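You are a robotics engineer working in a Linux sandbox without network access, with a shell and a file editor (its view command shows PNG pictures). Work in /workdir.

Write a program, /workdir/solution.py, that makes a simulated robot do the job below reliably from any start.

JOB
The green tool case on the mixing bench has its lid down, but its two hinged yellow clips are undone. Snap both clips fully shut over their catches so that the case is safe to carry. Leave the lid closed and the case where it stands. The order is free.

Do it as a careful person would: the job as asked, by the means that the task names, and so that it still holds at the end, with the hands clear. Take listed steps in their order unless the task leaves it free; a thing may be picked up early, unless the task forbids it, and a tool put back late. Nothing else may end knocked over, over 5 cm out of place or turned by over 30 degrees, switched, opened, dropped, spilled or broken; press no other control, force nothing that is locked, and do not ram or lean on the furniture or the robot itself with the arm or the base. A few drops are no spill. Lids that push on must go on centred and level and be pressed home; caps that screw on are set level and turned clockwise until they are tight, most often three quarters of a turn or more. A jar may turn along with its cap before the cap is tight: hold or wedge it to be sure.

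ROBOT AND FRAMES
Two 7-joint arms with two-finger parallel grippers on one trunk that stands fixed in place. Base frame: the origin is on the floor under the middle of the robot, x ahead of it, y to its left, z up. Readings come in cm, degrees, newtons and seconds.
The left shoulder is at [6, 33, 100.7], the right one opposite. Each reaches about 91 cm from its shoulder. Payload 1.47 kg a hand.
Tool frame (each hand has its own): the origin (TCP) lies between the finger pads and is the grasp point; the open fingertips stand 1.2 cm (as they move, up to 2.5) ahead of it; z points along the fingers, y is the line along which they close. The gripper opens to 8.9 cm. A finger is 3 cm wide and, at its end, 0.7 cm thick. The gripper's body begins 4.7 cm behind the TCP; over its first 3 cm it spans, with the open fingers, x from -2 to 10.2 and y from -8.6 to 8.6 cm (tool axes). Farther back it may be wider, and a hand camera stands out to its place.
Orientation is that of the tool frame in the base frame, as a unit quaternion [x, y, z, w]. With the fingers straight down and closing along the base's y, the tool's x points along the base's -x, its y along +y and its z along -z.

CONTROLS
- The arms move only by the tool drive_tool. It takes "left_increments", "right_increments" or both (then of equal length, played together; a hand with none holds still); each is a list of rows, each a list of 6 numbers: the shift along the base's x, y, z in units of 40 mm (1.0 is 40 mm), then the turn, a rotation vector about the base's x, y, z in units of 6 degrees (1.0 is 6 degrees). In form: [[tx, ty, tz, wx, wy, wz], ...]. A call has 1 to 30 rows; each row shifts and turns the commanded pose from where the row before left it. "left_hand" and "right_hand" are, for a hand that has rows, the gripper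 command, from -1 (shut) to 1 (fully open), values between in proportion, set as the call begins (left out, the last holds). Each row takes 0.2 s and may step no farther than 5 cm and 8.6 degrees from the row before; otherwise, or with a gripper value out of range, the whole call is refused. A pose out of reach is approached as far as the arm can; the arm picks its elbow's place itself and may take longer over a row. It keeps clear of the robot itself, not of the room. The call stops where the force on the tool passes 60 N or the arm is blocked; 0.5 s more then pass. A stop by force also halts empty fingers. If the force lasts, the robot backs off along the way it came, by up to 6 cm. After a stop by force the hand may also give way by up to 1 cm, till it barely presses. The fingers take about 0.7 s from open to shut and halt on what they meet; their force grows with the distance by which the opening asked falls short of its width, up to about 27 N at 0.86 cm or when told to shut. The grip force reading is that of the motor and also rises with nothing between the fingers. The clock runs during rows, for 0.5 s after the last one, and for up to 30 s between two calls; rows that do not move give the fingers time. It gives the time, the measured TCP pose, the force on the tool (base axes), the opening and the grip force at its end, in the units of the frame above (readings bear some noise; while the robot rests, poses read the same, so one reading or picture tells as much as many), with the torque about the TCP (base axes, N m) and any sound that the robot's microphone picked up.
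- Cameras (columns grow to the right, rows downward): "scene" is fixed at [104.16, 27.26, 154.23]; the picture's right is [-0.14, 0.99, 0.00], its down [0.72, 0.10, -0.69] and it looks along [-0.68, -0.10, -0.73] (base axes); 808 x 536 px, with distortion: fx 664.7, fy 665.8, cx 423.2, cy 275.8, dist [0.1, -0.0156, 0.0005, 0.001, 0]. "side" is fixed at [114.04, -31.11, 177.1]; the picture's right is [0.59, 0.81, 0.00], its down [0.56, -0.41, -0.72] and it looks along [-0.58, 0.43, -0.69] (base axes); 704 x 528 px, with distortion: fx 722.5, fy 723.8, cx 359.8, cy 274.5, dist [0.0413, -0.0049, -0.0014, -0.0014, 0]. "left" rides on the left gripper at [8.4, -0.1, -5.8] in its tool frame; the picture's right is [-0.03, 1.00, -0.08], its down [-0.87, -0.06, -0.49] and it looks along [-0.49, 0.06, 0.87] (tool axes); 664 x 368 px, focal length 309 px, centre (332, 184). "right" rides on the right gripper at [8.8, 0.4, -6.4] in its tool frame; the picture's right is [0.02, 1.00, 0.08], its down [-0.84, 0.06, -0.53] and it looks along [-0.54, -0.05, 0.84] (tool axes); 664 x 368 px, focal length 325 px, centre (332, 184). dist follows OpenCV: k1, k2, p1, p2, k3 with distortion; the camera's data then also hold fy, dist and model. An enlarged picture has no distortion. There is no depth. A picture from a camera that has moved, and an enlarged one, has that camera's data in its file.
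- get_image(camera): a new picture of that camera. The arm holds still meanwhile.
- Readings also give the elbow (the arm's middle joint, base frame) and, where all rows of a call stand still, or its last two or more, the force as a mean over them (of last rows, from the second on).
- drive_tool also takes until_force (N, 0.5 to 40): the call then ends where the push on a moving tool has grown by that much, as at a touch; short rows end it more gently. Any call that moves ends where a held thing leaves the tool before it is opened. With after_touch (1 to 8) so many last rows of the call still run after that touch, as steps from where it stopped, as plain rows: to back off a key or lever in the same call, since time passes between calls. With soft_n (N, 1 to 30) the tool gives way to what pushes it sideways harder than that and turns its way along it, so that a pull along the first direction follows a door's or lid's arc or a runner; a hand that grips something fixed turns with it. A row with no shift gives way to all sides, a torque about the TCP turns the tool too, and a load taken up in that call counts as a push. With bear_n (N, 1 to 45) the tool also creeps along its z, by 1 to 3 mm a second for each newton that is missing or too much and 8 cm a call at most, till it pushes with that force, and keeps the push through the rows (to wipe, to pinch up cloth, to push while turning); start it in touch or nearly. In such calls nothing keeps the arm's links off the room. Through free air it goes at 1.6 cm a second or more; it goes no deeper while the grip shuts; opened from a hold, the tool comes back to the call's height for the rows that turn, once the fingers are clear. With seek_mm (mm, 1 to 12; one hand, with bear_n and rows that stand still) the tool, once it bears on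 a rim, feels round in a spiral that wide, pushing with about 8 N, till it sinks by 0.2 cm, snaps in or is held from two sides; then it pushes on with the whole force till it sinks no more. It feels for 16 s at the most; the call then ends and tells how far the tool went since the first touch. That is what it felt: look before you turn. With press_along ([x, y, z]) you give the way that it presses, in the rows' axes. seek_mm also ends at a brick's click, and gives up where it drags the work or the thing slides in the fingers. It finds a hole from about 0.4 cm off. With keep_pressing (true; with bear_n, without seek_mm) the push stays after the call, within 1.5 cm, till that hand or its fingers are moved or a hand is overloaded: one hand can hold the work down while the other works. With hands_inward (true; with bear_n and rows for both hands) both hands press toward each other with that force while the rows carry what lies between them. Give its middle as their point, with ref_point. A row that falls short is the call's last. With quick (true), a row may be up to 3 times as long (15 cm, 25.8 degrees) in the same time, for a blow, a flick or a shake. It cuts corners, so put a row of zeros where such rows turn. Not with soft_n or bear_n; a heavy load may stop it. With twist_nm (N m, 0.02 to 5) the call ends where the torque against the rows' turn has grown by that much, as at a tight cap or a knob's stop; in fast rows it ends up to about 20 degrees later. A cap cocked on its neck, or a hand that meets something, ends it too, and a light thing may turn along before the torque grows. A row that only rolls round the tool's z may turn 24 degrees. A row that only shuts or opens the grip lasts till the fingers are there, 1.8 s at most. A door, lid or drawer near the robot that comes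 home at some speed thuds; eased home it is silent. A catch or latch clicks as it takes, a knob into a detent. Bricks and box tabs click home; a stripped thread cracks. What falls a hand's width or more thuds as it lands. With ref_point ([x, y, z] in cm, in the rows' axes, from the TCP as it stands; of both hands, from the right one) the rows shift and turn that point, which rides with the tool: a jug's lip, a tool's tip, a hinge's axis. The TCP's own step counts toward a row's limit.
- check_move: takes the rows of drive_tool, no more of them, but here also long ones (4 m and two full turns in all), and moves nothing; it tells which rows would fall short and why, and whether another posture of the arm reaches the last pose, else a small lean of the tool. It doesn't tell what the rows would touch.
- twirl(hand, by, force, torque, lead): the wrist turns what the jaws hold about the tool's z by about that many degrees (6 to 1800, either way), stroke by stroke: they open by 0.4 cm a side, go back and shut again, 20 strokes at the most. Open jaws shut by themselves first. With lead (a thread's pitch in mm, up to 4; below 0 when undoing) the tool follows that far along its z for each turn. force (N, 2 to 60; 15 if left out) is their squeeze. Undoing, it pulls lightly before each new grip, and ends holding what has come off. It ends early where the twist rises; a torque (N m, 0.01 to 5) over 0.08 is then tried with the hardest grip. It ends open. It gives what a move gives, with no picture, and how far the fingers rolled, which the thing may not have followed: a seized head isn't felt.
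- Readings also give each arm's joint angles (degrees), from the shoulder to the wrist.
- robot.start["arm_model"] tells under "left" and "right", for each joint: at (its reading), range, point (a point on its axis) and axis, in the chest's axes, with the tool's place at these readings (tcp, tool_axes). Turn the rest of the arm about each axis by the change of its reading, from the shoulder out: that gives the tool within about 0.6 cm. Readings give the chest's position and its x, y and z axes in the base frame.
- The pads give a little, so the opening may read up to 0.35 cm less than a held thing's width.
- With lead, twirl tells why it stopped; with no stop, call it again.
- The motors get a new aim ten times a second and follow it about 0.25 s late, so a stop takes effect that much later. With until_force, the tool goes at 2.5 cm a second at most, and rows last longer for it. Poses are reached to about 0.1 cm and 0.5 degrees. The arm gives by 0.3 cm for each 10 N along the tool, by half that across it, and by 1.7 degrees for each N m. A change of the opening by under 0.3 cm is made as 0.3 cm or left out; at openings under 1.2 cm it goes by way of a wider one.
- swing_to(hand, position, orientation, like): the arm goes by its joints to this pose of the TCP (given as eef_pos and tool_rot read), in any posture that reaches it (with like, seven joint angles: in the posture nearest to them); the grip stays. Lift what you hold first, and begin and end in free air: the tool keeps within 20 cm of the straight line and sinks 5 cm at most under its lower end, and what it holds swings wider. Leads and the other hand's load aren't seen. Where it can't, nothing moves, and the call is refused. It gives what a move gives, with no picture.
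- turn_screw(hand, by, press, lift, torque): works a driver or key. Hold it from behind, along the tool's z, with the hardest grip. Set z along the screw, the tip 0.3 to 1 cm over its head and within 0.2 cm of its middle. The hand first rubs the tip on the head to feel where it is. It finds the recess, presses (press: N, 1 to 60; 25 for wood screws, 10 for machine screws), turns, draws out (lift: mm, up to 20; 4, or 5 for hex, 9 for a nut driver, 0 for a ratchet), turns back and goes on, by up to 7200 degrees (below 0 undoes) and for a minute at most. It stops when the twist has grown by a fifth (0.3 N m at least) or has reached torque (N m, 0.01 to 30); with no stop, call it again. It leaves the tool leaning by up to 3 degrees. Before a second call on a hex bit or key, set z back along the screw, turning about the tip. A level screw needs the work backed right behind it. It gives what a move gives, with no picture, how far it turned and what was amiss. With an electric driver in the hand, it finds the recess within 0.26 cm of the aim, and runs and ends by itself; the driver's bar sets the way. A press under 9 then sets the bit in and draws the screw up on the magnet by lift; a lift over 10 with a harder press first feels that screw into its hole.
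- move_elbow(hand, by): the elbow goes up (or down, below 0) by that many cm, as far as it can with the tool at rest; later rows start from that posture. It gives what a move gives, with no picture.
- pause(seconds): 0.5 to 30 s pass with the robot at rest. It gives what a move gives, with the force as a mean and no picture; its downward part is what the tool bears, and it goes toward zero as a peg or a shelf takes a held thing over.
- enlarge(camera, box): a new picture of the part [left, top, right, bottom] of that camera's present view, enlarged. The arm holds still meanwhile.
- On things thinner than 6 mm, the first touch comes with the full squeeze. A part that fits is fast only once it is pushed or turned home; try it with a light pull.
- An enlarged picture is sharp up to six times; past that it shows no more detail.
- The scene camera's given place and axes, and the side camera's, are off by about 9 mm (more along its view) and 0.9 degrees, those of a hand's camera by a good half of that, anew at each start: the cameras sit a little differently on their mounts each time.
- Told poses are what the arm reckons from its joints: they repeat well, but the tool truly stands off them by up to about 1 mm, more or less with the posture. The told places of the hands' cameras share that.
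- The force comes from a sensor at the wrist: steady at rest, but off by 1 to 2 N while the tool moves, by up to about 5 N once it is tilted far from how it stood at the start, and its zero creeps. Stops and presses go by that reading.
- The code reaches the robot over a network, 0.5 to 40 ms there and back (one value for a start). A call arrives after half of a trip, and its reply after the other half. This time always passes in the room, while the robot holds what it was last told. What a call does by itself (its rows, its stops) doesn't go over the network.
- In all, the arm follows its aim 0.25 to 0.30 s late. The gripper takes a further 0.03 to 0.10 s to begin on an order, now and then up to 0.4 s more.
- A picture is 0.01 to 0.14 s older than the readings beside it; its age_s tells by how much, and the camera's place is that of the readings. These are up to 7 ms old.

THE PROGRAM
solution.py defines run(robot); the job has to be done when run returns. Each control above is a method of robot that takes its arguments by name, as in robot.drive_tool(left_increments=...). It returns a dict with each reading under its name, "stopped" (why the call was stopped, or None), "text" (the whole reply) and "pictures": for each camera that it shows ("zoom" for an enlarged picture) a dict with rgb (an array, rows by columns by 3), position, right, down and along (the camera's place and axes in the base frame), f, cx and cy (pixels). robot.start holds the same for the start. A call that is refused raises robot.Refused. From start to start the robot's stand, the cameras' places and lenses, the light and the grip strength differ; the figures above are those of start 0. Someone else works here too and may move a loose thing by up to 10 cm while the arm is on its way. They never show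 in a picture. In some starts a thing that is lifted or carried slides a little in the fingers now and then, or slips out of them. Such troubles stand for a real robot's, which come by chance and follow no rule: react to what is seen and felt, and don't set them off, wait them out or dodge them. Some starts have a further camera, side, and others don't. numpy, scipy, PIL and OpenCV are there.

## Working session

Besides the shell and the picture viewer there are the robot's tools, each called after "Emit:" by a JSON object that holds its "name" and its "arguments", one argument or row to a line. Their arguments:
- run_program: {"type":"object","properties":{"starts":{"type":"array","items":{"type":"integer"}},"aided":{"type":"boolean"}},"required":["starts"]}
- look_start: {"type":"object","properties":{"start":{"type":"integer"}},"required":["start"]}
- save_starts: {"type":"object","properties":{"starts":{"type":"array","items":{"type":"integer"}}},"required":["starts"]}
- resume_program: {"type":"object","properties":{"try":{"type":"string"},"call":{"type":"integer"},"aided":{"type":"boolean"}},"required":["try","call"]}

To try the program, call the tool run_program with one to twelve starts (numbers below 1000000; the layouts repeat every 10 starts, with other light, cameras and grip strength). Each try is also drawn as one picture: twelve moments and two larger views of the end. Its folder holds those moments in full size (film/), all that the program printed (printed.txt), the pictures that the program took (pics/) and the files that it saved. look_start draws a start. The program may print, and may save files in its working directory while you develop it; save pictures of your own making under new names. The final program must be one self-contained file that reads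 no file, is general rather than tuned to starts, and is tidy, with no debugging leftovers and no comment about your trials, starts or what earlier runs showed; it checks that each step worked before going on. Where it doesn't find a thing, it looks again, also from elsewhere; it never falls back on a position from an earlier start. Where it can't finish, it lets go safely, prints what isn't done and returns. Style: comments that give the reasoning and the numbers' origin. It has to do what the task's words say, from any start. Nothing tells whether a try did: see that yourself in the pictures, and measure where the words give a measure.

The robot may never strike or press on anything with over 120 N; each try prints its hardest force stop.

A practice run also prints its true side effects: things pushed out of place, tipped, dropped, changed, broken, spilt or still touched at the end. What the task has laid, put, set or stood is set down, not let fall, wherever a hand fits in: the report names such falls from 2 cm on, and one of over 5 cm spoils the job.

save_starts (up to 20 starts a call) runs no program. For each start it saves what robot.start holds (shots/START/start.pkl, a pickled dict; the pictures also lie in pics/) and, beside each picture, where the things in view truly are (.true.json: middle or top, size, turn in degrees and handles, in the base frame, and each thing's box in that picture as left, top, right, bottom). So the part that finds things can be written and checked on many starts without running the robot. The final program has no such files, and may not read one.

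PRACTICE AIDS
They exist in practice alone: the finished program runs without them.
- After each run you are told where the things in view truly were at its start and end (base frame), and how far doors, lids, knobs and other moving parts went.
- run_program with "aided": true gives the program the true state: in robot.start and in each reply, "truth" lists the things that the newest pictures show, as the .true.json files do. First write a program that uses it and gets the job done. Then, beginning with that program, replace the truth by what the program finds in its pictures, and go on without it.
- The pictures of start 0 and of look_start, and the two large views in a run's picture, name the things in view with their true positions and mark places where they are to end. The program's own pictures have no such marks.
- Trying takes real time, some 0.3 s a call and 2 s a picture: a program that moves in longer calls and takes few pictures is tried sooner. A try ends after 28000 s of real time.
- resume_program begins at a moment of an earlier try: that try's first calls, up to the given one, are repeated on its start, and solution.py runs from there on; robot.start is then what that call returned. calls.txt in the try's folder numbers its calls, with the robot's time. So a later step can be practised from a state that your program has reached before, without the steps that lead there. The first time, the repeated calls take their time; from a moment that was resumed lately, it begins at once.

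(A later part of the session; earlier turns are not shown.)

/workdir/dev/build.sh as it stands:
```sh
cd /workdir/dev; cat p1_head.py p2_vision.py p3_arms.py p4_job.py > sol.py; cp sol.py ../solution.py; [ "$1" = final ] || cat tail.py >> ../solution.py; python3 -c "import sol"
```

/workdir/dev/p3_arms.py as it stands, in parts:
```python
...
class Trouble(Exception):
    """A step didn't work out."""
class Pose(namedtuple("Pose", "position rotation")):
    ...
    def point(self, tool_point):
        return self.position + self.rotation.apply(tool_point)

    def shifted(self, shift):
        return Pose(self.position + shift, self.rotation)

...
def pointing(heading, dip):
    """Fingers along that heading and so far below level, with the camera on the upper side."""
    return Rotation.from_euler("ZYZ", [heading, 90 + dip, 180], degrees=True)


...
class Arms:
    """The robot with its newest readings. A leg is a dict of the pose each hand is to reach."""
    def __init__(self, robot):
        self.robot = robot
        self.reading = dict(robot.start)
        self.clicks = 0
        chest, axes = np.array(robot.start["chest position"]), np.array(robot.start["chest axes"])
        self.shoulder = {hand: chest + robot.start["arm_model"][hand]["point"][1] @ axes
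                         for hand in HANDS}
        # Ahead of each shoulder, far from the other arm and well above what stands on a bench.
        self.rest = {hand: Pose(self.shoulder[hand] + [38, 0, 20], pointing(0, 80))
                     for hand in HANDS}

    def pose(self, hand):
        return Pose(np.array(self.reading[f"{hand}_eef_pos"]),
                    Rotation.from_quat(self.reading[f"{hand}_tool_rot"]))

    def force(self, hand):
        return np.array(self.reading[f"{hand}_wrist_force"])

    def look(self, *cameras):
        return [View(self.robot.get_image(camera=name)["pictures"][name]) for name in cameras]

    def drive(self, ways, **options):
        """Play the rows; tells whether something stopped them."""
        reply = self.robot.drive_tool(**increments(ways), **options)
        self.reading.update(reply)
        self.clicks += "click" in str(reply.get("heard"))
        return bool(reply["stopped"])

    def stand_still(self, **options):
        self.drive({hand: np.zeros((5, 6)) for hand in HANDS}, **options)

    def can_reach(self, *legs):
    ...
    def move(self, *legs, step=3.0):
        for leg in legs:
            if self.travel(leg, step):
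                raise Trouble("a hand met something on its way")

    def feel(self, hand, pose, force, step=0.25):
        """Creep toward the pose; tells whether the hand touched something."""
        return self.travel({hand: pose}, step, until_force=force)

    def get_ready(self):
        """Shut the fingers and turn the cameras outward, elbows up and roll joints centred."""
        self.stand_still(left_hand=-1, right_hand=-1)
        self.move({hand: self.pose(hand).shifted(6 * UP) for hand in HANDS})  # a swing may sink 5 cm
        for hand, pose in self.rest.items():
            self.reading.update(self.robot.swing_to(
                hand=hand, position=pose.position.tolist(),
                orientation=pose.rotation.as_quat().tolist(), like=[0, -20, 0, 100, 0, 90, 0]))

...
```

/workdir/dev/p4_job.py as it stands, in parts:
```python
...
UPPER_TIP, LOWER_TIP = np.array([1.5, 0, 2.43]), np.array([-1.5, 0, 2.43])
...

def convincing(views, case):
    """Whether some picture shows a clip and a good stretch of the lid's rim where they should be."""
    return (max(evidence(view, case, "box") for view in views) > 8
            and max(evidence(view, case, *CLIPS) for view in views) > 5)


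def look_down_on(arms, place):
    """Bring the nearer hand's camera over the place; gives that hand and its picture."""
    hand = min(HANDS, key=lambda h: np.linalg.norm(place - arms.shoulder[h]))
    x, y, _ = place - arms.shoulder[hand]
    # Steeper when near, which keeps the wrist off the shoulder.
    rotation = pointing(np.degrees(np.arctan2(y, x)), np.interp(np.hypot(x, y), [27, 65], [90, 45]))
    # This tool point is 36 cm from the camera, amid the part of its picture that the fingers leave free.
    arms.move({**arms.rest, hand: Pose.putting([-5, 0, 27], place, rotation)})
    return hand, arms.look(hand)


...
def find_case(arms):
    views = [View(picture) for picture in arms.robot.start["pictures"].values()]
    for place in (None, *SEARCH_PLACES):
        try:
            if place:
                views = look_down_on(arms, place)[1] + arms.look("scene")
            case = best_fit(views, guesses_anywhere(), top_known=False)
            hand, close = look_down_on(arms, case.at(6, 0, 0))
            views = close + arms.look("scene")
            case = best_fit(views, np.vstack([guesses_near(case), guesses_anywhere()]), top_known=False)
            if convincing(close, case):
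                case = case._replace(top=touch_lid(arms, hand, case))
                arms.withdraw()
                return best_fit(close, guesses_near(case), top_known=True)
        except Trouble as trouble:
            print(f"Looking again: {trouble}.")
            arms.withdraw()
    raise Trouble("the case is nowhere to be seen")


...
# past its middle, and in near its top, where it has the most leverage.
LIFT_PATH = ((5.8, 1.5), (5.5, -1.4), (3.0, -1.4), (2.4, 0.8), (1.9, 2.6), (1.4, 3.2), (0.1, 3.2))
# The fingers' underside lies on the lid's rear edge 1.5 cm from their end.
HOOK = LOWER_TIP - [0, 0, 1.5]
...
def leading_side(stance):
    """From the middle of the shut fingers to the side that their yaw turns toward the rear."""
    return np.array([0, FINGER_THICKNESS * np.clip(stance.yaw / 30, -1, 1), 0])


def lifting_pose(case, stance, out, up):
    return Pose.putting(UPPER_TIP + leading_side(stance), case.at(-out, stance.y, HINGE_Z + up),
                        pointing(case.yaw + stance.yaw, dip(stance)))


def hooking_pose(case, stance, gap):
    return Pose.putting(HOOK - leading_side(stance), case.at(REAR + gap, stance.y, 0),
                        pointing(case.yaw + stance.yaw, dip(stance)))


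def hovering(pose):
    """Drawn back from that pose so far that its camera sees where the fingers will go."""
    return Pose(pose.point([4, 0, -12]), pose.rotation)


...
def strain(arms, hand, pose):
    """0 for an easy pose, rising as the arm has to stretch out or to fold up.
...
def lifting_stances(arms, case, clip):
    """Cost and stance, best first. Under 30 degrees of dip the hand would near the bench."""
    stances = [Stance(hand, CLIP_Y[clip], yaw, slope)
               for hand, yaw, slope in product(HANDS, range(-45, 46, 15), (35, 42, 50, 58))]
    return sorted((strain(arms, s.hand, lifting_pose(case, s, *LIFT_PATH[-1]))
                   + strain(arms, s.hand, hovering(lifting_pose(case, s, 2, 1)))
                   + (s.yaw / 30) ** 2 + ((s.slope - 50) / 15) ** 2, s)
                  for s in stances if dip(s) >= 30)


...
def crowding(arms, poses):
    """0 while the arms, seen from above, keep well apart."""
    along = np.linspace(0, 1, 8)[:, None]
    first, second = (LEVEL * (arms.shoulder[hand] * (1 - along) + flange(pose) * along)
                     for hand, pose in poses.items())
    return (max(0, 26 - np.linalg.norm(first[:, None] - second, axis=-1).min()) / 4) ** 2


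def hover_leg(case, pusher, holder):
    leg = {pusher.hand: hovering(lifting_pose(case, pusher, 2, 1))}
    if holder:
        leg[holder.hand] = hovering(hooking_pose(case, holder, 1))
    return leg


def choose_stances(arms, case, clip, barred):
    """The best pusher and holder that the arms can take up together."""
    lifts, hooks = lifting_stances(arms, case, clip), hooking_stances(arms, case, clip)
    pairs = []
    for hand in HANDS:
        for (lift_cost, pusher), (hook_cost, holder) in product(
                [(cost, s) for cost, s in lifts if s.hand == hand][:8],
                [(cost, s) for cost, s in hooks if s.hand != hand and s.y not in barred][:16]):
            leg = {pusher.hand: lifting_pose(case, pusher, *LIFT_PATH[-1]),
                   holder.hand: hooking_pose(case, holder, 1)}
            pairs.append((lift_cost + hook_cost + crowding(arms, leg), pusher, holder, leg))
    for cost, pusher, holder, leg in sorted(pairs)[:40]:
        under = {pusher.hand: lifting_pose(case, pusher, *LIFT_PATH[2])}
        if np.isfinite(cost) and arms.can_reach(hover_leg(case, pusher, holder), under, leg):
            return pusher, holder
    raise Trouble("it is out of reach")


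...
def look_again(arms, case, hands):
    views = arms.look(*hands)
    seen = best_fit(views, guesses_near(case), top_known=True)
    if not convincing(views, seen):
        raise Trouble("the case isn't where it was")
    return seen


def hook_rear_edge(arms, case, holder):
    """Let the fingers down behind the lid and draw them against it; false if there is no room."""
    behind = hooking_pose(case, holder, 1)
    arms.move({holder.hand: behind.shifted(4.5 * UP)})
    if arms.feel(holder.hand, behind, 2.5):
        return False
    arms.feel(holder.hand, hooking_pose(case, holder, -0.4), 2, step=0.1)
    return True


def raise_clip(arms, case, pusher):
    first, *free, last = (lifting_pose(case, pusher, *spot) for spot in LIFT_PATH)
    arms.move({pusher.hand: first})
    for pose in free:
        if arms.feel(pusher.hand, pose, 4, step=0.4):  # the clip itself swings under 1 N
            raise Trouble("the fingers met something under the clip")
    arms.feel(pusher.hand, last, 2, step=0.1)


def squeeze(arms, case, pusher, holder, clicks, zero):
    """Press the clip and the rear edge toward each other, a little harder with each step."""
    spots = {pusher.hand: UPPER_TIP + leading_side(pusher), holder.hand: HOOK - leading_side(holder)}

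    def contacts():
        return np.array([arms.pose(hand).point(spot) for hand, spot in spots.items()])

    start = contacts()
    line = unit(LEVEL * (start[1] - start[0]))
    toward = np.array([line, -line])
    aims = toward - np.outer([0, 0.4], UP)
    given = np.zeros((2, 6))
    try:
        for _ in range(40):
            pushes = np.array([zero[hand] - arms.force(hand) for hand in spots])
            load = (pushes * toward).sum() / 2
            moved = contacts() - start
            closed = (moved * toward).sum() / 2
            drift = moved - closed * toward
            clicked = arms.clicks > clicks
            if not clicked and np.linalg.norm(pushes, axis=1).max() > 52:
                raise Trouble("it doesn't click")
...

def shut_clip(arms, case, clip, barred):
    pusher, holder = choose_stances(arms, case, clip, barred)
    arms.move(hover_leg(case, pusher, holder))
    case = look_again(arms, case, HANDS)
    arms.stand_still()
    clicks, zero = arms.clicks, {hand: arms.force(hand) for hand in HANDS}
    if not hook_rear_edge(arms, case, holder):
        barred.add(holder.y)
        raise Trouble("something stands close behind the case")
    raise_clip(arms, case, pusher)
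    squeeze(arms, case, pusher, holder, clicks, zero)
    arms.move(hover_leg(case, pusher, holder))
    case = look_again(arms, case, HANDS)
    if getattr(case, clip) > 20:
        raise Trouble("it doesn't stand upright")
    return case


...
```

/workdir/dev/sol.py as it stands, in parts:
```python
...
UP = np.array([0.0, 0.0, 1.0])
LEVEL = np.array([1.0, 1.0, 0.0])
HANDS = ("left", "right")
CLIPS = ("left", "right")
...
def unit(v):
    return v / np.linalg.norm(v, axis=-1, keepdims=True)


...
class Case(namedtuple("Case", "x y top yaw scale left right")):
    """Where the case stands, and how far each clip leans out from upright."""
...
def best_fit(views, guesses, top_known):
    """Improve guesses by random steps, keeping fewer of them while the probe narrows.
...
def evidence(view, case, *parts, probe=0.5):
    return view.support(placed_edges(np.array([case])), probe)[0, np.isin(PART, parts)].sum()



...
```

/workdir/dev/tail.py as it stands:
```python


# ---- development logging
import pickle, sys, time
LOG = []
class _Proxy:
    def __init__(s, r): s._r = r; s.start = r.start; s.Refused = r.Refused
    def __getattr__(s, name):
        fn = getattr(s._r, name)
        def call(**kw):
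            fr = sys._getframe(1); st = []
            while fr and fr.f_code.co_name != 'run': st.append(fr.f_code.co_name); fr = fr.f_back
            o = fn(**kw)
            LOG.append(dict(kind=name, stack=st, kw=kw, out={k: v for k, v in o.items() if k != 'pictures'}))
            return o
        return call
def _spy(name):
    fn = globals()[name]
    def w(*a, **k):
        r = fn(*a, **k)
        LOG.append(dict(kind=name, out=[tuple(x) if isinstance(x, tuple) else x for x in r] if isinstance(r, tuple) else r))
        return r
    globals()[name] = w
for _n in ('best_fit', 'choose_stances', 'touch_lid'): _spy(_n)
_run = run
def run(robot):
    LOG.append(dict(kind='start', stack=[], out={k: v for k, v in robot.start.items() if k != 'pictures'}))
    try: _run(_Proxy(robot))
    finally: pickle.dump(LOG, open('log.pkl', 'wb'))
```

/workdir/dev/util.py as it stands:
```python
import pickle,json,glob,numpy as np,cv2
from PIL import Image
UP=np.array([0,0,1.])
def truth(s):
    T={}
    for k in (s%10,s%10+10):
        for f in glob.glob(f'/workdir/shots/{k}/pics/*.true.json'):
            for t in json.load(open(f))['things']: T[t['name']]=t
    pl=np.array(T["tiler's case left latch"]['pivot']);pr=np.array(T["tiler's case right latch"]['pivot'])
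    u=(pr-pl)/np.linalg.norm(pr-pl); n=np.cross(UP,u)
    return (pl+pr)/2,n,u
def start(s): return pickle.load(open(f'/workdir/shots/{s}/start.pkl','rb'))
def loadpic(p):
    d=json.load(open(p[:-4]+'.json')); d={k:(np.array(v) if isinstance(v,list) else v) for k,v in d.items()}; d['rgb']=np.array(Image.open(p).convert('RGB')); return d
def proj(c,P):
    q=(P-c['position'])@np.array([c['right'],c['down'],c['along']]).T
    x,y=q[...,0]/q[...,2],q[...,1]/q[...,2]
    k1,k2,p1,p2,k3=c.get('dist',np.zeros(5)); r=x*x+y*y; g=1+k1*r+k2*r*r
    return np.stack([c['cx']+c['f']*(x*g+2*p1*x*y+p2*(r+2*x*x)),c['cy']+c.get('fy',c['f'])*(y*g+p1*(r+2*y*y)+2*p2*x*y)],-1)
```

View /workdir/dev/ov.png

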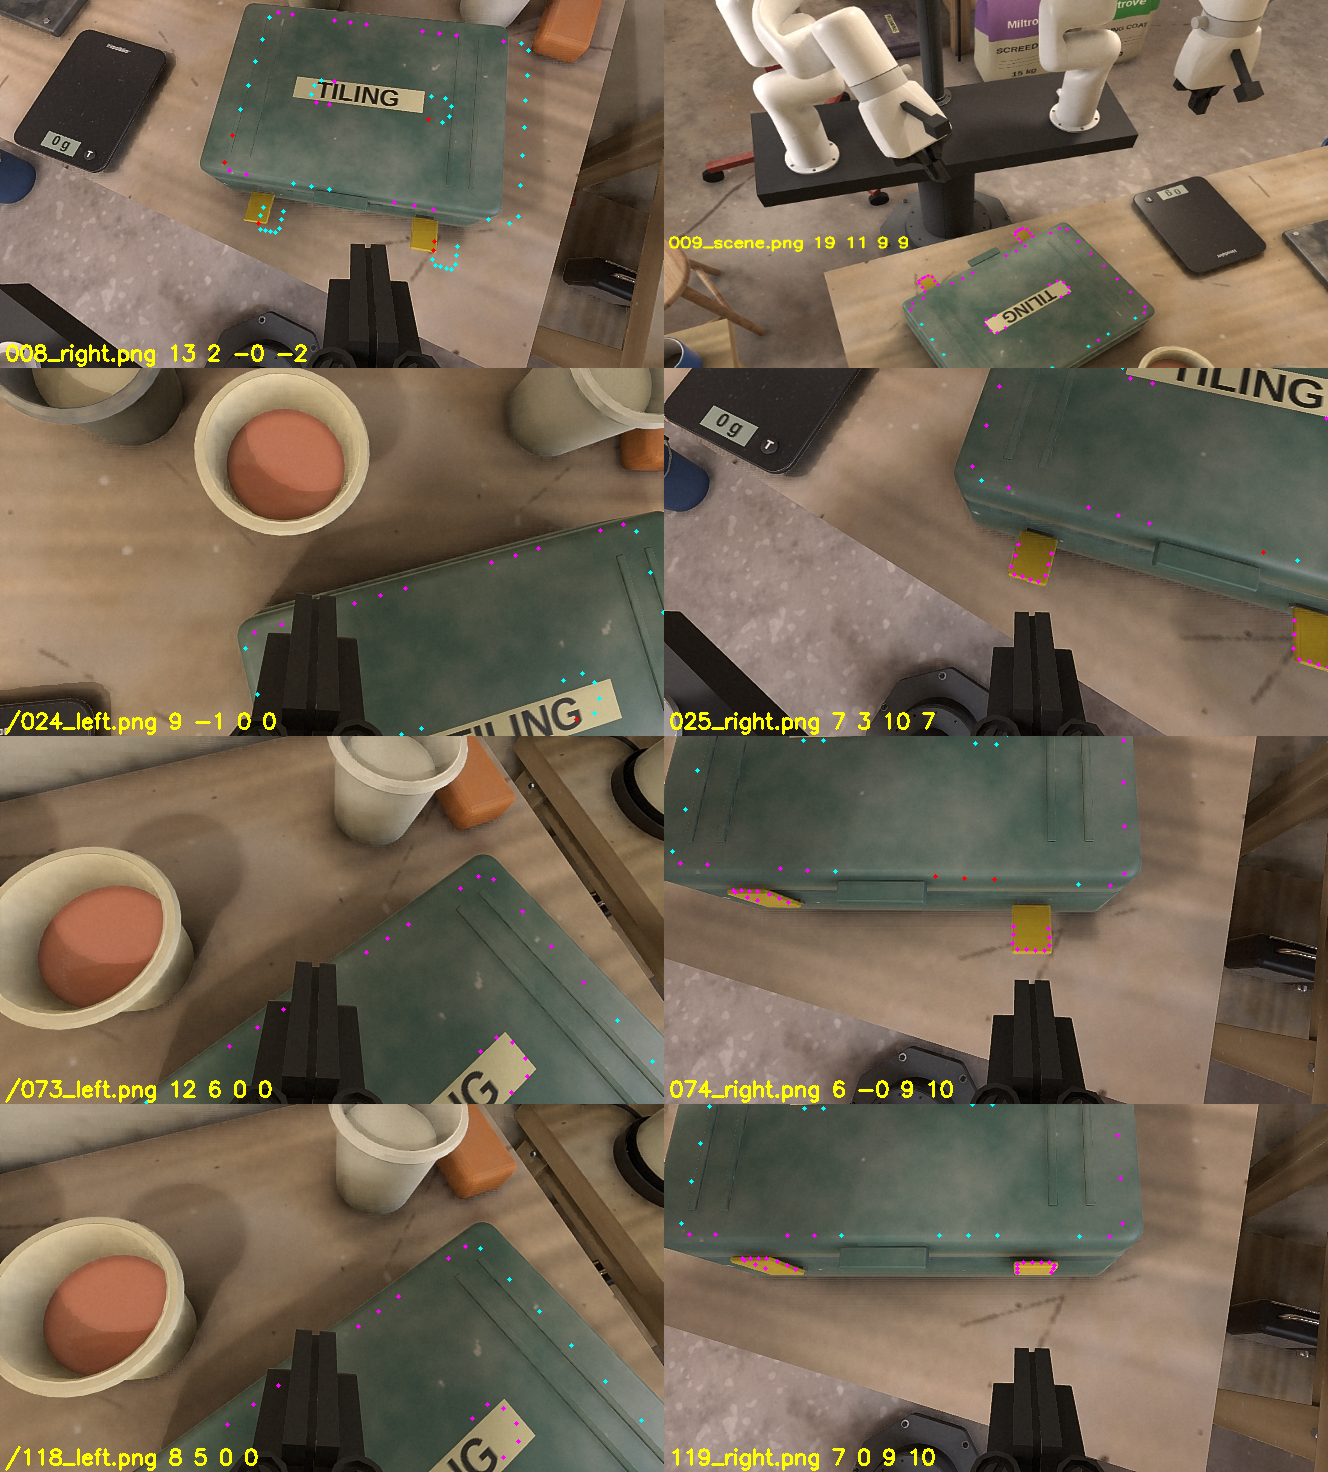

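```bash
cd /workdir/dev; python3 - <<'E'
def sub(fn,a,b):
    s=open(fn).read(); assert a in s,a; open(fn,'w').write(s.replace(a,b))
def cut(fn,a,b,new):
    s=open(fn).read(); i=s.index(a); j=s.index(b,i) if b else len(s); open(fn,'w').write(s[:i]+new+s[j:])
open('ed.py','w').write('''def sub(fn,a,b):
    s=open(fn).read(); assert a in s,a; open(fn,'w').write(s.replace(a,b))
def cut(fn,a,b,new):
    s=open(fn).read(); i=s.index(a); j=s.index(b,i) if b else len(s); open(fn,'w').write(s[:i]+new+s[j:])
''')
A='p3_arms.py';J='p4_job.py'
cut(A,"        # Ahead of each shoulder","    def pose(",'''        # Ahead of each shoulder and far from the other arm. The fingers clear the bench by 20 cm,
        # and the wrist is no higher than a raised elbow, since things may hang over the robot.
        self.rest = {hand: Pose(self.shoulder[hand] + [44, 0, 8], pointing(0, 60))
                     for hand in HANDS}

''')
cut(A,"    def get_ready",None,'''    def raised(self, leg):
        """The leg's poses, lifted to the height of rest where they are lower."""
        return {hand: pose.shifted(UP * max(0, (self.rest[hand].position - pose.position)[2]))
                for hand, pose in leg.items()}

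    def get_ready(self):
        """Shut the fingers and roll the cameras to the outside, the way the last joint has room."""
        self.stand_still(left_hand=-1, right_hand=-1)
        halfway = {}
        for hand, rest in self.rest.items():
            model = self.robot.start["arm_model"][hand]
            roll = Rotation.from_rotvec(np.multiply(model["axis"][6], -model["at"][6] / 2), degrees=True)
            halfway[hand] = Pose(rest.position, roll * self.pose(hand).rotation)
        self.move(halfway, self.rest)

    def withdraw(self):
        self.move(self.raised({hand: self.pose(hand) for hand in HANDS}), self.rest)
''')
cut(J,"def convincing","def look_down_on",'''def convincing(views, case):
    """Whether the pictures show a clip and a good stretch of the lid where they should be."""
    return (sum(evidence(view, case, "box", "label") for view in views) > 7
            and sum(evidence(view, case, *CLIPS) for view in views) > 6)


''')
sub(J,'''            views = close + arms.look("scene")
            case = best_fit(views, np.v''','''            case = best_fit(close, np.v''')
cut(J,"LIFT_PATH =","# The fingers' underside","LIFT_PATH = ((6.2, 1.5), (5.8, -1.4), (2.9, -1.4), (2.5, 0.8), (2.1, 3.0), (1.8, 3.4))\nPRESS_HEIGHT = 3.4\n")
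s=open(J).read().replace("*LIFT_PATH[-1]","0, PRESS_HEIGHT"); open(J,'w').write(s)
cut(J,"def hover_leg","def hover_leg",'''def squeeze_ways(contacts):
    """How the hands push for each newton between them: toward each other, the holder also down."""
    line = unit(LEVEL * (contacts[1] - contacts[0]))
    return np.array([line, -line - 0.3 * UP])


def sag(arms, case, poses):
    """0 if both arms can give 42 N to the clip; an arm stops once it lags 3.7 cm behind its aim."""
    lags = []
    for (hand, pose), way in zip(poses.items(), squeeze_ways([p.position for p in poses.values()])):
        push, reach = 42 * way / abs(way @ case.inward), pose.position - arms.shoulder[hand]
        fingers = pose.rotation.apply(UP)
        # Measured give in cm a newton: of the shoulder by the reach squared, and of the wrist.
        lags.append(1e-5 * np.cross(np.cross(reach, push), reach)
                    + 0.05 * push - 0.04 * (push @ fingers) * fingers)
    return (max(0, np.linalg.norm(lags, axis=1).max() - 3) / 0.25) ** 2


''')
sub(J,"lift_cost + hook_cost + crowding(arms, leg)","lift_cost + hook_cost + crowding(arms, leg) + sag(arms, case, leg)")
sub(J,"[:8],","[:6],"); sub(J,"[:16]):","[:30]):")
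E
sh build.sh; cat > tplan.py <<'E'
from util import *
import sol,time
from sol import *
class Rb: start=start(0)
a=Arms(Rb); a.can_reach=lambda *l:True
for s in range(10):
    o,n,u=truth(s); c=Case(*(o+5.3*UP),np.degrees(np.arctan2(n[1],n[0])),1,80,80)
    for clip in CLIPS:
        t=time.time()
        try: p,h=choose_stances(a,c,clip,set())
        except Trouble as e: print(s,clip,e); continue
        if not h: print(s,clip,p); continue
        leg={p.hand:lifting_pose(c,p,0,3.4),h.hand:hooking_pose(c,h,1)}
        print(s,clip,tuple(p),tuple(h),'strain %.1f %.1f %.1f crowd %.1f lag42 %.1f'%(strain(a,p.hand,leg[p.hand]),strain(a,p.hand,hovering(lifting_pose(c,p,2,1))),strain(a,h.hand,leg[h.hand]),crowding(a,leg),3+.25*sag(a,c,leg)**.5),'t %.1f'%(time.time()-t))
E
python3 tplan.py
```

```text
0 left ('right', 10.2, 0, 50) ('left', 10, 0, 54) strain 0.1 0.0 0.0 crowd 0.0 lag42 3.3 t 0.1
0 right ('right', -10.2, -45, 42) ('left', -6, -20, 45) strain 3.6 0.0 0.5 crowd 0.1 lag42 4.2 t 0.1
1 left ('left', 10.2, 15, 50) ('right', 6, 20, 45) strain 0.0 0.0 1.0 crowd 0.0 lag42 4.3 t 0.1
1 right ('left', -10.2, 0, 50) ('right', -10, 0, 54) strain 0.0 0.0 0.0 crowd 0.0 lag42 3.3 t 0.1
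2 left ('left', 10.2, -30, 35) ('right', 10, 20, 62) strain 0.0 0.0 0.0 crowd 1.5 lag42 3.0 t 0.1
2 right it is out of reach
3 left ('left', 10.2, -15, 42) ('right', 6, 20, 45) strain 0.0 0.0 9.2 crowd 0.2 lag42 3.6 t 0.1
3 right ('left', -10.2, -30, 42) ('right', -14, 20, 45) strain 0.0 0.0 3.9 crowd 1.7 lag42 3.0 t 0.1
4 left ('right', 10.2, 0, 42) ('left', 10, -20, 54) strain 0.0 0.0 0.1 crowd 0.1 lag42 3.3 t 0.1
4 right ('left', -10.2, -30, 42) ('right', -14, 20, 45) strain 0.0 0.0 7.0 crowd 5.6 lag42 3.0 t 0.1
5 left ('right', 10.2, 0, 50) ('left', 10, -20, 45) strain 0.0 0.0 1.7 crowd 0.1 lag42 3.7 t 0.1
5 right ('right', -10.2, -15, 42) ('left', -2, -40, 45) strain 0.0 0.0 11.0 crowd 0.0 lag42 5.3 t 0.1
6 left ('left', 10.2, -15, 42) ('right', 10, 40, 45) strain 0.0 0.0 3.8 crowd 1.0 lag42 3.0 t 0.1
6 right ('left', -10.2, -45, 42) ('right', -14, 20, 45) strain 0.0 0.0 2.0 crowd 0.9 lag42 3.3 t 0.1
7 left ('right', 10.2, 0, 50) ('left', 14, 0, 45) strain 0.0 0.1 0.0 crowd 0.0 lag42 3.7 t 0.1
7 right ('right', -10.2, -15, 50) ('left', 2, -20, 45) strain 0.0 0.0 3.6 crowd 0.0 lag42 4.9 t 0.1
8 left ('right', 10.2, 0, 42) ('left', 10, -20, 54) strain 0.0 0.0 0.1 crowd 0.2 lag42 3.3 t 0.1
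8 right ('left', -10.2, -30, 42) ('right', -14, 20, 45) strain 0.0 0.0 0.6 crowd 4.7 lag42 3.0 t 0.1
9 left ('left', 10.2, -15, 42) ('right', 10, 40, 62) strain 0.0 0.0 0.0 crowd 0.4 lag42 3.0 t 0.1
9 right ('left', -10.2, -45, 42) ('right', -14, 20, 62) strain 1.0 0.0 0.0 crowd 2.7 lag42 3.0 t 0.1
```

```bash
cd /workdir/dev; python3 - <<'E'
from ed import *
A='p3_arms.py';J='p4_job.py'
cut(J,"def hook_rear_edge","def shut_clip",'''def hook_rear_edge(arms, case, holder):
    """Let the fingers down behind the lid and draw them against it; false if there is no room."""
    for gap in (1.1, 2.0, 0.4):  # the cameras place the edge to within 1 cm
        behind = hooking_pose(case, holder, gap)
        arms.move({holder.hand: behind.shifted(4 * UP)})
        if not arms.feel(holder.hand, behind, 2.5):
            arms.feel(holder.hand, hooking_pose(case, holder, -0.8), 2, step=0.1)
            return True
    return False


def raise_clip(arms, case, pusher):
    """Swing the clip up until it rests against its catch."""
    first, *others = (lifting_pose(case, pusher, *spot) for spot in LIFT_PATH)
    arms.move({pusher.hand: first})
    for pose in others:
        if arms.feel(pusher.hand, pose, 4, step=0.4):  # the clip itself swings under 1 N
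            raise Trouble("the fingers met something under it")
    arms.feel(pusher.hand, lifting_pose(case, pusher, -0.5, PRESS_HEIGHT), 2, step=0.1)


def squeeze(arms, case, pusher, holder, clicks, zero):
    """Press the clip and the rear edge toward each other, a little harder with each step."""
    spots = {pusher.hand: UPPER_TIP + leading_side(pusher), holder.hand: HOOK - leading_side(holder)}

    def contacts():
        return np.array([arms.pose(hand).point(spot) for hand, spot in spots.items()])

    start = contacts()
    ways = squeeze_ways(start)
    given = np.zeros((2, 3))
    try:
        for _ in range(40):
            pushes = np.array([zero[hand] - arms.force(hand) for hand in spots])
            load = pushes[0] @ ways[0]
            moved = contacts() - start
            closed = (moved * ways * LEVEL).sum() / 2
            drift = moved - closed * ways * LEVEL
            clicked = arms.clicks > clicks
            if not clicked and np.linalg.norm(pushes, axis=1).max() > 52:
                break
            if closed > 1.3 or np.linalg.norm(drift, axis=1).max() > 1.5:
                raise Trouble("a hand slipped")
            lag = given - moved + np.clip(0.025 * ((load + 5) * ways - pushes) - 0.4 * drift, -0.3, 0.3)
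            lag *= np.minimum(1, 3.4 / np.linalg.norm(lag, axis=1, keepdims=True))
            steps, given = np.pad(moved + lag - given, ((0, 0), (0, 3))), moved + lag
            if arms.drive({hand: [step, 0 * step, 0 * step] for hand, step in zip(spots, steps)}):
                given[:] = 0
                raise Trouble("an arm gave out")
            if clicked and load > 6:
                return
        raise Trouble("it doesn't click")
    finally:
        arms.drive({hand: [np.r_[-way / 8, 0, 0, 0]] * 8 for hand, way in zip(spots, given)})
        arms.move({pusher.hand: arms.pose(pusher.hand).shifted(-2.5 * case.inward),
                   holder.hand: arms.pose(holder.hand).shifted(4 * UP + 0.5 * case.inward)}, step=1)


''')
sub(J,'''    arms.move(hover_leg(case, pusher, holder))
    case = look_again(arms, case, HANDS)
    arms.stand''','''    hover = hover_leg(case, pusher, holder)
    arms.move(arms.raised(hover), hover)
    case = look_again(arms, case, HANDS)
    arms.stand''')
sub(J,"arms.can_reach(hover_leg(case, pusher, holder), under, leg)","arms.can_reach(arms.raised(hover), hover, {**leg, **under}, leg)")
sub(J,"        under = {","        hover = hover_leg(case, pusher, holder)\n        under = {")
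E
sh build.sh
```

```text
(no output)
```

Emit:
{"name": "run_program", "arguments": {
  "starts": [0,1,3,4,5,7],
  "aided": true
}}

```text
start 0: the program crashed; ended at 205 s after 118 calls; force stops 0; side effects: none; picture: runs/012_start0/film.png
truly, at the start (base frame, cm): tiler's case left latch middle [55.6, 23.4, 91.1], turned to 80.0 degrees (shut 0.0, open 80.0); tiler's case right latch middle [75.3, 18.0, 91.1], turned to 80.0 degrees (shut 0.0, open 80.0); mixing scale tare button middle [41.3, 54.1, 87.9], slid to -0.0 (shut 0.0, open 0.2); tiler's case lid middle [69.2, 34.4, 95.5], turned to -0.0 degrees (shut 0.0, open 105.0); mixing scale middle [40.0, 64.2, 86.9], turned -25.0 degrees; tiler's case middle [69.3, 34.6, 89.4], turned -15.0 degrees
truly, at the end (base frame, cm): tiler's case left latch middle [56.1, 24.9, 92.6], turned to 0.0 degrees (shut 0.0, open 80.0); tiler's case right latch middle [75.5, 18.5, 92.2], turned to 37.9 degrees (shut 0.0, open 80.0); tiler's case lid middle [69.2, 34.2, 95.5], turned to -0.0 degrees (shut 0.0, open 105.0); paint pot middle [87.0, 53.5, 91.5], turned 30.0 degrees; tiler's case middle [69.2, 34.4, 89.4], turned -15.0 degrees; primer pot middle [72.7, 61.2, 91.0], turned 14.0 degrees; orange sponge middle [98.0, 40.6, 88.0]; mixing scale tare button middle [41.3, 54.1, 87.9], slid to -0.0 (shut 0.0, open 0.2); plaster pot middle [56.1, 79.2, 90.5], turned 2.0 degrees; mixing scale middle [40.0, 64.2, 86.9], turned -25.0 degrees
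truly, parts that move: tiler's case left latch turns from 0 (shut) to 80 (open) degrees: 80 at the start, -0 to 80 on the way, 0 at the end; tiler's case right latch turns from 0 (shut) to 80 (open) degrees: 80 at the start, 37.9 to 80 on the way, 37.9 at the end; mixing scale tare button slides from 0 (shut) to 2 (open) mm: -0 at the start, -0 to -0 on the way, -0 at the end; tiler's case lid turns from 0 (shut) to 105 (open) degrees: -0 at the start, -0 to -0 on the way, -0 at the end
The left clip: it doesn't click.
The right clip: the right hand fell short.
Traceback (most recent call last):
  File "solution.py", line 624, in run
    try: _run(_Proxy(robot))
         ~~~~^^^^^^^^^^^^^^^
  File "solution.py", line 596, in run
    arms.withdraw()
    ~~~~~~~~~~~~~^^
  File "solution.py", line 312, in withdraw
    self.move(self.raised({hand: self.pose(hand) for hand in HANDS}), self.rest)
    ~~~~~~~~~^^^^^^^^^^^^^^^^^^^^^^^^^^^^^^^^^^^^^^^^^^^^^^^^^^^^^^^^^^^^^^^^^^^
  File "solution.py", line 289, in move
    if self.travel(leg, step):
       ~~~~~~~~~~~^^^^^^^^^^^
  File "solution.py", line 284, in travel
    raise Trouble(f"the {hand} hand fell short")
<run_path>.Trouble: the left hand fell short

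start 1: the program ran to its end; ended at 143 s after 88 calls; force stops 0; side effects: none; picture: runs/012_start1/film.png
truly, at the start (base frame, cm): tiler's case left latch middle [66.3, -0.2, 92.1], turned to 80.0 degrees (shut 0.0, open 80.0); tiler's case right latch middle [51.3, -13.9, 92.1], turned to 80.0 degrees (shut 0.0, open 80.0); mixing scale tare button middle [60.8, 9.8, 88.9], slid to -0.0 (shut 0.0, open 0.2); mixing scale middle [64.3, 19.4, 87.9], turned -53.0 degrees; tiler's case lid middle [68.3, -17.5, 96.4], turned to -0.0 degrees (shut 0.0, open 105.0)
truly, at the end (base frame, cm): tiler's case left latch middle [67.0, -0.8, 93.6], turned to 0.0 degrees (shut 0.0, open 80.0); tiler's case right latch middle [51.9, -14.5, 93.6], turned to 0.0 degrees (shut 0.0, open 80.0); tiler's case lid middle [67.8, -16.8, 96.4], turned to -0.0 degrees (shut 0.0, open 105.0); mixing scale middle [64.3, 19.4, 87.9], turned -53.0 degrees; tiler's case middle [67.9, -17.0, 90.4], turned -138.0 degrees; mixing scale tare button middle [60.8, 9.8, 88.9], slid to -0.0 (shut 0.0, open 0.2)
truly, parts that move: tiler's case left latch turns from 0 (shut) to 80 (open) degrees: 80 at the start, -0 to 80 on the way, 0 at the end; tiler's case right latch turns from 0 (shut) to 80 (open) degrees: 80 at the start, -0 to 80 on the way, 0 at the end; mixing scale tare button slides from 0 (shut) to 2 (open) mm: -0 at the start, -0 to -0 on the way, -0 at the end; tiler's case lid turns from 0 (shut) to 105 (open) degrees: -0 at the start, -0 to -0 on the way, -0 at the end

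start 3: the program ran to its end; ended at 152 s after 94 calls; force stops 0; side effects: none; picture: runs/012_start3/film.png
truly, at the start (base frame, cm): tiler's case left latch middle [59.7, -2.3, 90.9], turned to 80.0 degrees (shut 0.0, open 80.0); tiler's case right latch middle [59.8, -22.7, 90.9], turned to 80.0 degrees (shut 0.0, open 80.0); mixing scale tare button middle [61.7, 12.3, 87.7], slid to -0.0 (shut 0.0, open 0.2); mixing scale middle [70.2, 17.9, 86.7], turned -89.0 degrees
truly, at the end (base frame, cm): tiler's case left latch middle [60.7, -2.1, 92.4], turned to 0.0 degrees (shut 0.0, open 80.0); tiler's case right latch middle [60.7, -22.5, 92.4], turned to 0.0 degrees (shut 0.0, open 80.0); mixing scale tare button middle [61.7, 12.3, 87.7], slid to -0.0 (shut 0.0, open 0.2); mixing scale middle [70.2, 17.9, 86.7], turned -89.0 degrees; tiler's case lid middle [73.1, -12.3, 95.2], turned to -0.0 degrees (shut 0.0, open 105.0); tiler's case middle [73.3, -12.3, 89.2], turned -90.0 degrees
truly, parts that move: tiler's case left latch turns from 0 (shut) to 80 (open) degrees: 80 at the start, -0 to 80 on the way, 0 at the end; tiler's case right latch turns from 0 (shut) to 80 (open) degrees: 80 at the start, -0 to 80 on the way, 0 at the end; mixing scale tare button slides from 0 (shut) to 2 (open) mm: -0 at the start, -0 to -0 on the way, -0 at the end; tiler's case lid turns from 0 (shut) to 105 (open) degrees: -0 at the start, -0 to -0 on the way, -0 at the end

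start 4: the program crashed; ended at 168 s after 105 calls; force stops 0; side effects: none; picture: runs/012_start4/film.png
truly, at the start (base frame, cm): tiler's case left latch middle [51.3, 4.8, 91.7], turned to 80.0 degrees (shut 0.0, open 80.0); tiler's case right latch middle [58.1, -14.5, 91.7], turned to 80.0 degrees (shut 0.0, open 80.0); mixing scale tare button middle [45.8, 32.6, 88.5], slid to -0.0 (shut 0.0, open 0.2); mixing scale middle [53.5, 39.4, 87.5], turned -81.0 degrees; tiler's case lid middle [68.0, -0.2, 96.1], turned to -0.0 degrees (shut 0.0, open 105.0); tiler's case middle [68.2, -0.1, 90.0], turned -71.0 degrees
truly, at the end (base frame, cm): tiler's case left latch middle [52.7, 5.7, 93.2], turned to 0.0 degrees (shut 0.0, open 80.0); tiler's case right latch middle [59.1, -13.6, 93.2], turned to 6.7 degrees (shut 0.0, open 80.0); paint pot middle [96.9, -8.7, 92.1], turned 45.0 degrees; tiler's case lid middle [67.7, 0.1, 96.1], turned to -0.0 degrees (shut 0.0, open 105.0); orange sponge middle [97.5, -19.9, 88.6]; tiler's case middle [67.9, 0.1, 90.0], turned -71.0 degrees; primer pot middle [86.3, 17.7, 91.6], turned -51.0 degrees
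truly, parts that move: tiler's case left latch turns from 0 (shut) to 80 (open) degrees: 80 at the start, -0 to 80 on the way, 0 at the end; tiler's case right latch turns from 0 (shut) to 80 (open) degrees: 80 at the start, 4.1 to 80 on the way, 6.7 at the end; mixing scale tare button slides from 0 (shut) to 2 (open) mm: -0 at the start, -0 to -0 on the way, -0 at the end; tiler's case lid turns from 0 (shut) to 105 (open) degrees: -0 at the start, -0 to -0 on the way, -0 at the end
The right clip: it doesn't click.
Traceback (most recent call last):
  File "solution.py", line 624, in run
    try: _run(_Proxy(robot))
         ~~~~^^^^^^^^^^^^^^^
  File "solution.py", line 596, in run
    arms.withdraw()
    ~~~~~~~~~~~~~^^
  File "solution.py", line 312, in withdraw
    self.move(self.raised({hand: self.pose(hand) for hand in HANDS}), self.rest)
    ~~~~~~~~~^^^^^^^^^^^^^^^^^^^^^^^^^^^^^^^^^^^^^^^^^^^^^^^^^^^^^^^^^^^^^^^^^^^
  File "solution.py", line 289, in move
    if self.travel(leg, step):
       ~~~~~~~~~~~^^^^^^^^^^^
  File "solution.py", line 284, in travel
    raise Trouble(f"the {hand} hand fell short")
<run_path>.Trouble: the left hand fell short

start 5: the program crashed; ended at 8 s after 3 calls; force stops 0; side effects: none; picture: runs/012_start5/film.png
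truly, at the start (base frame, cm): tiler's case left latch middle [62.8, 9.7, 90.6], turned to 80.0 degrees (shut 0.0, open 80.0); tiler's case right latch middle [74.8, -6.8, 90.6], turned to 80.0 degrees (shut 0.0, open 80.0); mixing scale tare button middle [42.2, 34.8, 87.4], slid to -0.0 (shut 0.0, open 0.2); mixing scale middle [52.0, 37.8, 86.4], turned -105.0 degrees; plaster pot middle [74.5, 47.6, 90.0], turned 74.0 degrees; tiler's case lid middle [80.2, 9.8, 94.9], turned to -0.0 degrees (shut 0.0, open 105.0); tiler's case middle [80.4, 9.9, 88.9], turned -54.0 degrees
truly, at the end (base frame, cm): tiler's case left latch middle [62.8, 9.7, 90.6], turned to 80.0 degrees (shut 0.0, open 80.0); tiler's case right latch middle [74.8, -6.8, 90.6], turned to 80.0 degrees (shut 0.0, open 80.0); mixing scale middle [52.0, 37.8, 86.4], turned -105.0 degrees; mixing scale tare button middle [42.2, 34.8, 87.4], slid to -0.0 (shut 0.0, open 0.2); plaster pot middle [74.5, 47.6, 90.0], turned 74.0 degrees; tiler's case lid middle [80.2, 9.8, 94.9], turned to -0.0 degrees (shut 0.0, open 105.0); primer pot middle [88.5, 41.0, 90.5], turned 14.0 degrees; tiler's case middle [80.4, 9.9, 88.9], turned -54.0 degrees
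truly, parts that move: tiler's case left latch turns from 0 (shut) to 80 (open) degrees: 80 at the start, 80 to 80 on the way, 80 at the end; tiler's case right latch turns from 0 (shut) to 80 (open) degrees: 80 at the start, 80 to 80 on the way, 80 at the end; mixing scale tare button slides from 0 (shut) to 2 (open) mm: -0 at the start, -0 to -0 on the way, -0 at the end; tiler's case lid turns from 0 (shut) to 105 (open) degrees: -0 at the start, -0 to -0 on the way, -0 at the end
Traceback (most recent call last):
  File "solution.py", line 624, in run
    try: _run(_Proxy(robot))
         ~~~~^^^^^^^^^^^^^^^
  File "solution.py", line 585, in run
    arms.get_ready()
    ~~~~~~~~~~~~~~^^
  File "solution.py", line 309, in get_ready
    self.move(halfway, self.rest)
    ~~~~~~~~~^^^^^^^^^^^^^^^^^^^^
  File "solution.py", line 290, in move
    raise Trouble("a hand met something on its way")
<run_path>.Trouble: a hand met something on its way

start 7: the program ran to its end; ended at 164 s after 100 calls; force stops 0; side effects: none; picture: runs/012_start7/film.png
truly, at the start (base frame, cm): tiler's case left latch middle [51.9, -11.7, 90.2], turned to 80.0 degrees (shut 0.0, open 80.0); tiler's case right latch middle [67.4, -24.9, 90.2], turned to 80.0 degrees (shut 0.0, open 80.0); mug middle [59.2, -60.9, 79.8], turned 16.0 degrees; mixing scale tare button middle [60.1, 22.6, 87.0], slid to -0.0 (shut 0.0, open 0.2); tiler's case lid middle [68.8, -7.5, 94.5], turned to -0.0 degrees (shut 0.0, open 105.0); tiler's case middle [68.9, -7.3, 88.4], turned -40.0 degrees; mixing scale middle [62.4, 32.6, 85.9], turned -45.0 degrees
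truly, at the end (base frame, cm): tiler's case left latch middle [52.7, -10.4, 91.6], turned to 0.0 degrees (shut 0.0, open 80.0); tiler's case right latch middle [68.2, -23.7, 91.6], turned to 0.0 degrees (shut 0.0, open 80.0); mixing scale middle [62.4, 32.6, 85.9], turned -45.0 degrees; mixing scale tare button middle [60.1, 22.6, 87.0], slid to -0.0 (shut 0.0, open 0.2); tiler's case lid middle [68.5, -7.6, 94.5], turned to -0.0 degrees (shut 0.0, open 105.0); tiler's case middle [68.6, -7.5, 88.4], turned -41.0 degrees; mug middle [59.2, -60.9, 79.8], turned 16.0 degrees; plaster pot middle [87.1, 28.9, 89.6], turned -24.0 degrees
truly, parts that move: tiler's case left latch turns from 0 (shut) to 80 (open) degrees: 80 at the start, -0 to 80 on the way, 0 at the end; tiler's case right latch turns from 0 (shut) to 80 (open) degrees: 80 at the start, -0 to 80 on the way, 0 at the end; mixing scale tare button slides from 0 (shut) to 2 (open) mm: -0 at the start, -0 to -0 on the way, -0 at the end; tiler's case lid turns from 0 (shut) to 105 (open) degrees: -0 at the start, -0 to -0 on the way, -0 at the end
```

```bash
cd /workdir/dev; cat > odd.py <<'E'
import sys,pickle,numpy as np
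for d in sys.argv[1:]:
    L=pickle.load(open(d+'/log.pkl','rb')); k=0; print('==',d)
    for e in L:
        if 'kw' not in e: continue
        k+=1; r=e['out']
        odd=[x for x in r if 'reach' in x and 'every row' not in x or 'short' in x]
        if e['kind']=='drive_tool' and (odd or (r['stopped'] and 'changed by' not in r['stopped'])):
            print(k,e['stack'][2:4],[(x,r[x]) for x in odd],r['stopped'],*[(np.round(r[h+'_joint angles']).astype(int).tolist(),np.round(r[h+'_eef_pos']).astype(int).tolist()) for h in('left','right')])
E
python3 odd.py ../runs/012_*; python3 rep.py plan,stop ../runs/012_start{1,3}; python3 rep.py squeeze,plan ../runs/012_start0 | awk 'NR<4||NR%3==0'
```

```text
== ../runs/012_start0
118 ['move', 'withdraw'] [('right hand out of reach, approached as far as the arm can', 'row 1 (row 1: joint 1 at its end (1 is at the shoulder); short by 0.9 cm and 0.0 degrees)')] None ([-26, 39, 39, 78, -75, 62, 89], [78, 45, 100]) ([175, -88, -85, 70, -131, 52, 52], [75, 14, 96])
== ../runs/012_start1
== ../runs/012_start3
== ../runs/012_start4
105 ['move', 'withdraw'] [('left hand out of reach, approached as far as the arm can', 'row 5 (row 5: the arm would meet the other arm; short by 0.8 cm and 0.0 degrees)')] None ([13, 22, 50, 96, -74, 52, 85], [53, -16, 108]) ([16, 52, -10, 40, 36, 49, -41], [85, -10, 109])
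== ../runs/012_start5
3 ['move', 'get_ready'] [] stopped in row 7 (right hand): the arm was blocked; the commanded pose is now the measured one ([72, -31, -58, 112, -23, 78, -64], [50, 33, 109]) ([19, -11, -17, 113, 1, 74, -81], [50, -31, 107])
== ../runs/012_start7
== ../runs/012_start1
7 touch_li L F -0 -0 -0 @ -35.6 22.3 10.2 R F 0 0 1 @ 6.6 2.4 1.9 | 80.0 80.0  d): the force on the tool changed 
10 plan [('left', 10.2, 15, 50), ('right', 6, 20, 45)]
18 hook_rea L F -0 0 -0 @ -7.3 10.1 7.2 R F 1 -1 0 @ 27.6 6.6 1.2 | 80.0 80.0  d): the force on the tool changed 
25 raise_cl L F -0 0 -0 @ -1.8 10.3 -2.0 R F 1 -0 1 @ 27.7 6.6 1.2 | 20.4 80.0  : the force on the tool changed by
45 shut_cli L F -9 1 1 @ -0.7 10.2 -1.9 R F 13 -1 6 @ 27.0 6.7 1.4 | -0.0 80.0 click 
54 plan [('left', -10.2, 0, 50), ('right', -10, 0, 54)]
62 hook_rea L F 0 0 0 @ -6.8 -10.4 7.4 R F 1 -0 1 @ 27.5 -9.8 0.7 | 0.0 80.0  d): the force on the tool changed 
69 raise_cl L F -0 0 -0 @ -1.7 -10.4 -1.9 R F 1 -0 1 @ 27.5 -9.8 0.7 | 0.0 18.0  : the force on the tool changed by
80 shut_cli L F -6 0 1 @ -1.0 -10.4 -1.9 R F 10 -1 4 @ 27.1 -9.9 0.8 | 0.0 0.4 click 
== ../runs/012_start3
7 touch_li L F 1 0 -0 @ -8.8 45.5 11.5 R F 1 -0 -0 @ 7.6 1.3 2.1 | 80.0 80.0  d): the force on the tool changed 
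10 plan [('left', 10.2, -15, 42), ('right', 6, 20, 45)]
18 hook_rea L F 1 0 -1 @ -8.8 12.3 6.6 R F 0 -0 -0 @ 27.6 7.8 1.3 | 80.0 80.0  d): the force on the tool changed 
25 raise_cl L F 1 0 -1 @ -1.5 10.6 -1.7 R F 1 -0 0 @ 27.6 7.8 1.2 | 14.5 80.0  : the force on the tool changed by
42 shut_cli L F -17 2 0 @ -0.7 10.5 -1.7 R F 23 -3 4 @ 27.1 7.8 1.3 | 0.1 80.0 click 
51 plan [('left', -10.2, -30, 42), ('right', -14, 20, 45)]
59 hook_rea L F 1 0 -1 @ -8.4 -6.0 6.5 R F 1 -0 -1 @ 27.2 -12.9 1.3 | 0.0 80.0  d): the force on the tool changed 
66 raise_cl L F 1 -0 -1 @ -2.1 -10.5 -1.8 R F 1 -0 0 @ 27.2 -12.9 1.3 | 0.0 18.4  : the force on the tool changed by
86 shut_cli L F -15 3 1 @ -1.3 -10.6 -1.7 R F 21 -5 5 @ 26.5 -13.0 1.4 | 0.0 0.4 click 
== ../runs/012_start0
10 plan [('right', 10.2, -15, 50), ('left', 10, 0, 54)]
26 shut_cli L F 2 1 0 @ 27.9 9.9 0.5 R F -1 0 0 @ -1.5 9.7 -1.9 | 19.3 80.0  
29 shut_cli L F 7 -2 2 @ 27.9 9.9 0.6 R F -1 0 0 @ -1.3 9.7 -2.0 | 15.4 80.0  
32 shut_cli L F 8 0 2 @ 27.9 9.9 0.6 R F -0 0 0 @ -1.1 9.6 -2.0 | 12.8 80.0  
35 shut_cli L F 9 0 2 @ 27.9 9.9 0.6 R F -1 0 0 @ -1.0 9.7 -1.9 | 11.4 80.0  
38 shut_cli L F 9 1 3 @ 27.8 10.0 0.6 R F -1 1 -0 @ -0.9 9.7 -2.0 | 9.2 80.0  
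41 shut_cli L F 9 1 2 @ 27.8 10.0 0.6 R F -1 1 -0 @ -0.9 9.7 -1.9 | 8.8 80.0  
44 shut_cli L F 10 -1 2 @ 27.7 10.0 0.6 R F -1 0 0 @ -0.9 9.7 -2.0 | 8.1 80.0  
47 shut_cli L F 10 1 3 @ 27.7 10.0 0.6 R F -1 0 0 @ -0.9 9.7 -2.0 | 7.3 80.0  
50 shut_cli L F 10 1 2 @ 27.7 10.0 0.6 R F -1 0 0 @ -0.9 9.7 -2.0 | 6.9 80.0  
53 shut_cli L F 10 1 3 @ 27.7 10.0 0.6 R F -2 -0 0 @ -0.9 9.7 -2.0 | 6.5 80.0  
56 shut_cli L F 11 1 2 @ 27.7 10.0 0.6 R F -2 -0 0 @ -0.9 9.7 -2.0 | 6.5 80.0  
59 shut_cli L F 13 -1 3 @ 27.7 10.0 0.6 R F -3 0 0 @ -0.8 9.7 -2.0 | 6.2 80.0  
62 shut_cli L F 12 2 3 @ 27.7 10.0 0.6 R F -4 0 -0 @ -0.8 9.7 -2.0 | 6.1 80.0  
65 shut_cli L F 14 -1 3 @ 27.7 10.0 0.6 R F -6 0 0 @ -0.8 9.7 -2.0 | 5.6 80.0  
70 plan [('right', 10.2, -15, 50), ('left', 10, 0, 54)]
88 shut_cli L F 7 -3 2 @ 27.7 9.9 0.6 R F -9 3 2 @ -0.8 9.7 -1.9 | 5.2 80.0  
91 shut_cli L F 12 -1 5 @ 27.7 9.9 0.6 R F -12 1 1 @ -0.6 9.7 -1.9 | 3.0 80.0  
94 shut_cli L F 16 -0 5 @ 27.7 9.9 0.6 R F -13 1 2 @ -0.4 9.6 -1.9 | -0.0 80.0  
102 plan [('right', -10.2, -45, 42), ('left', -6, -20, 45)]
```

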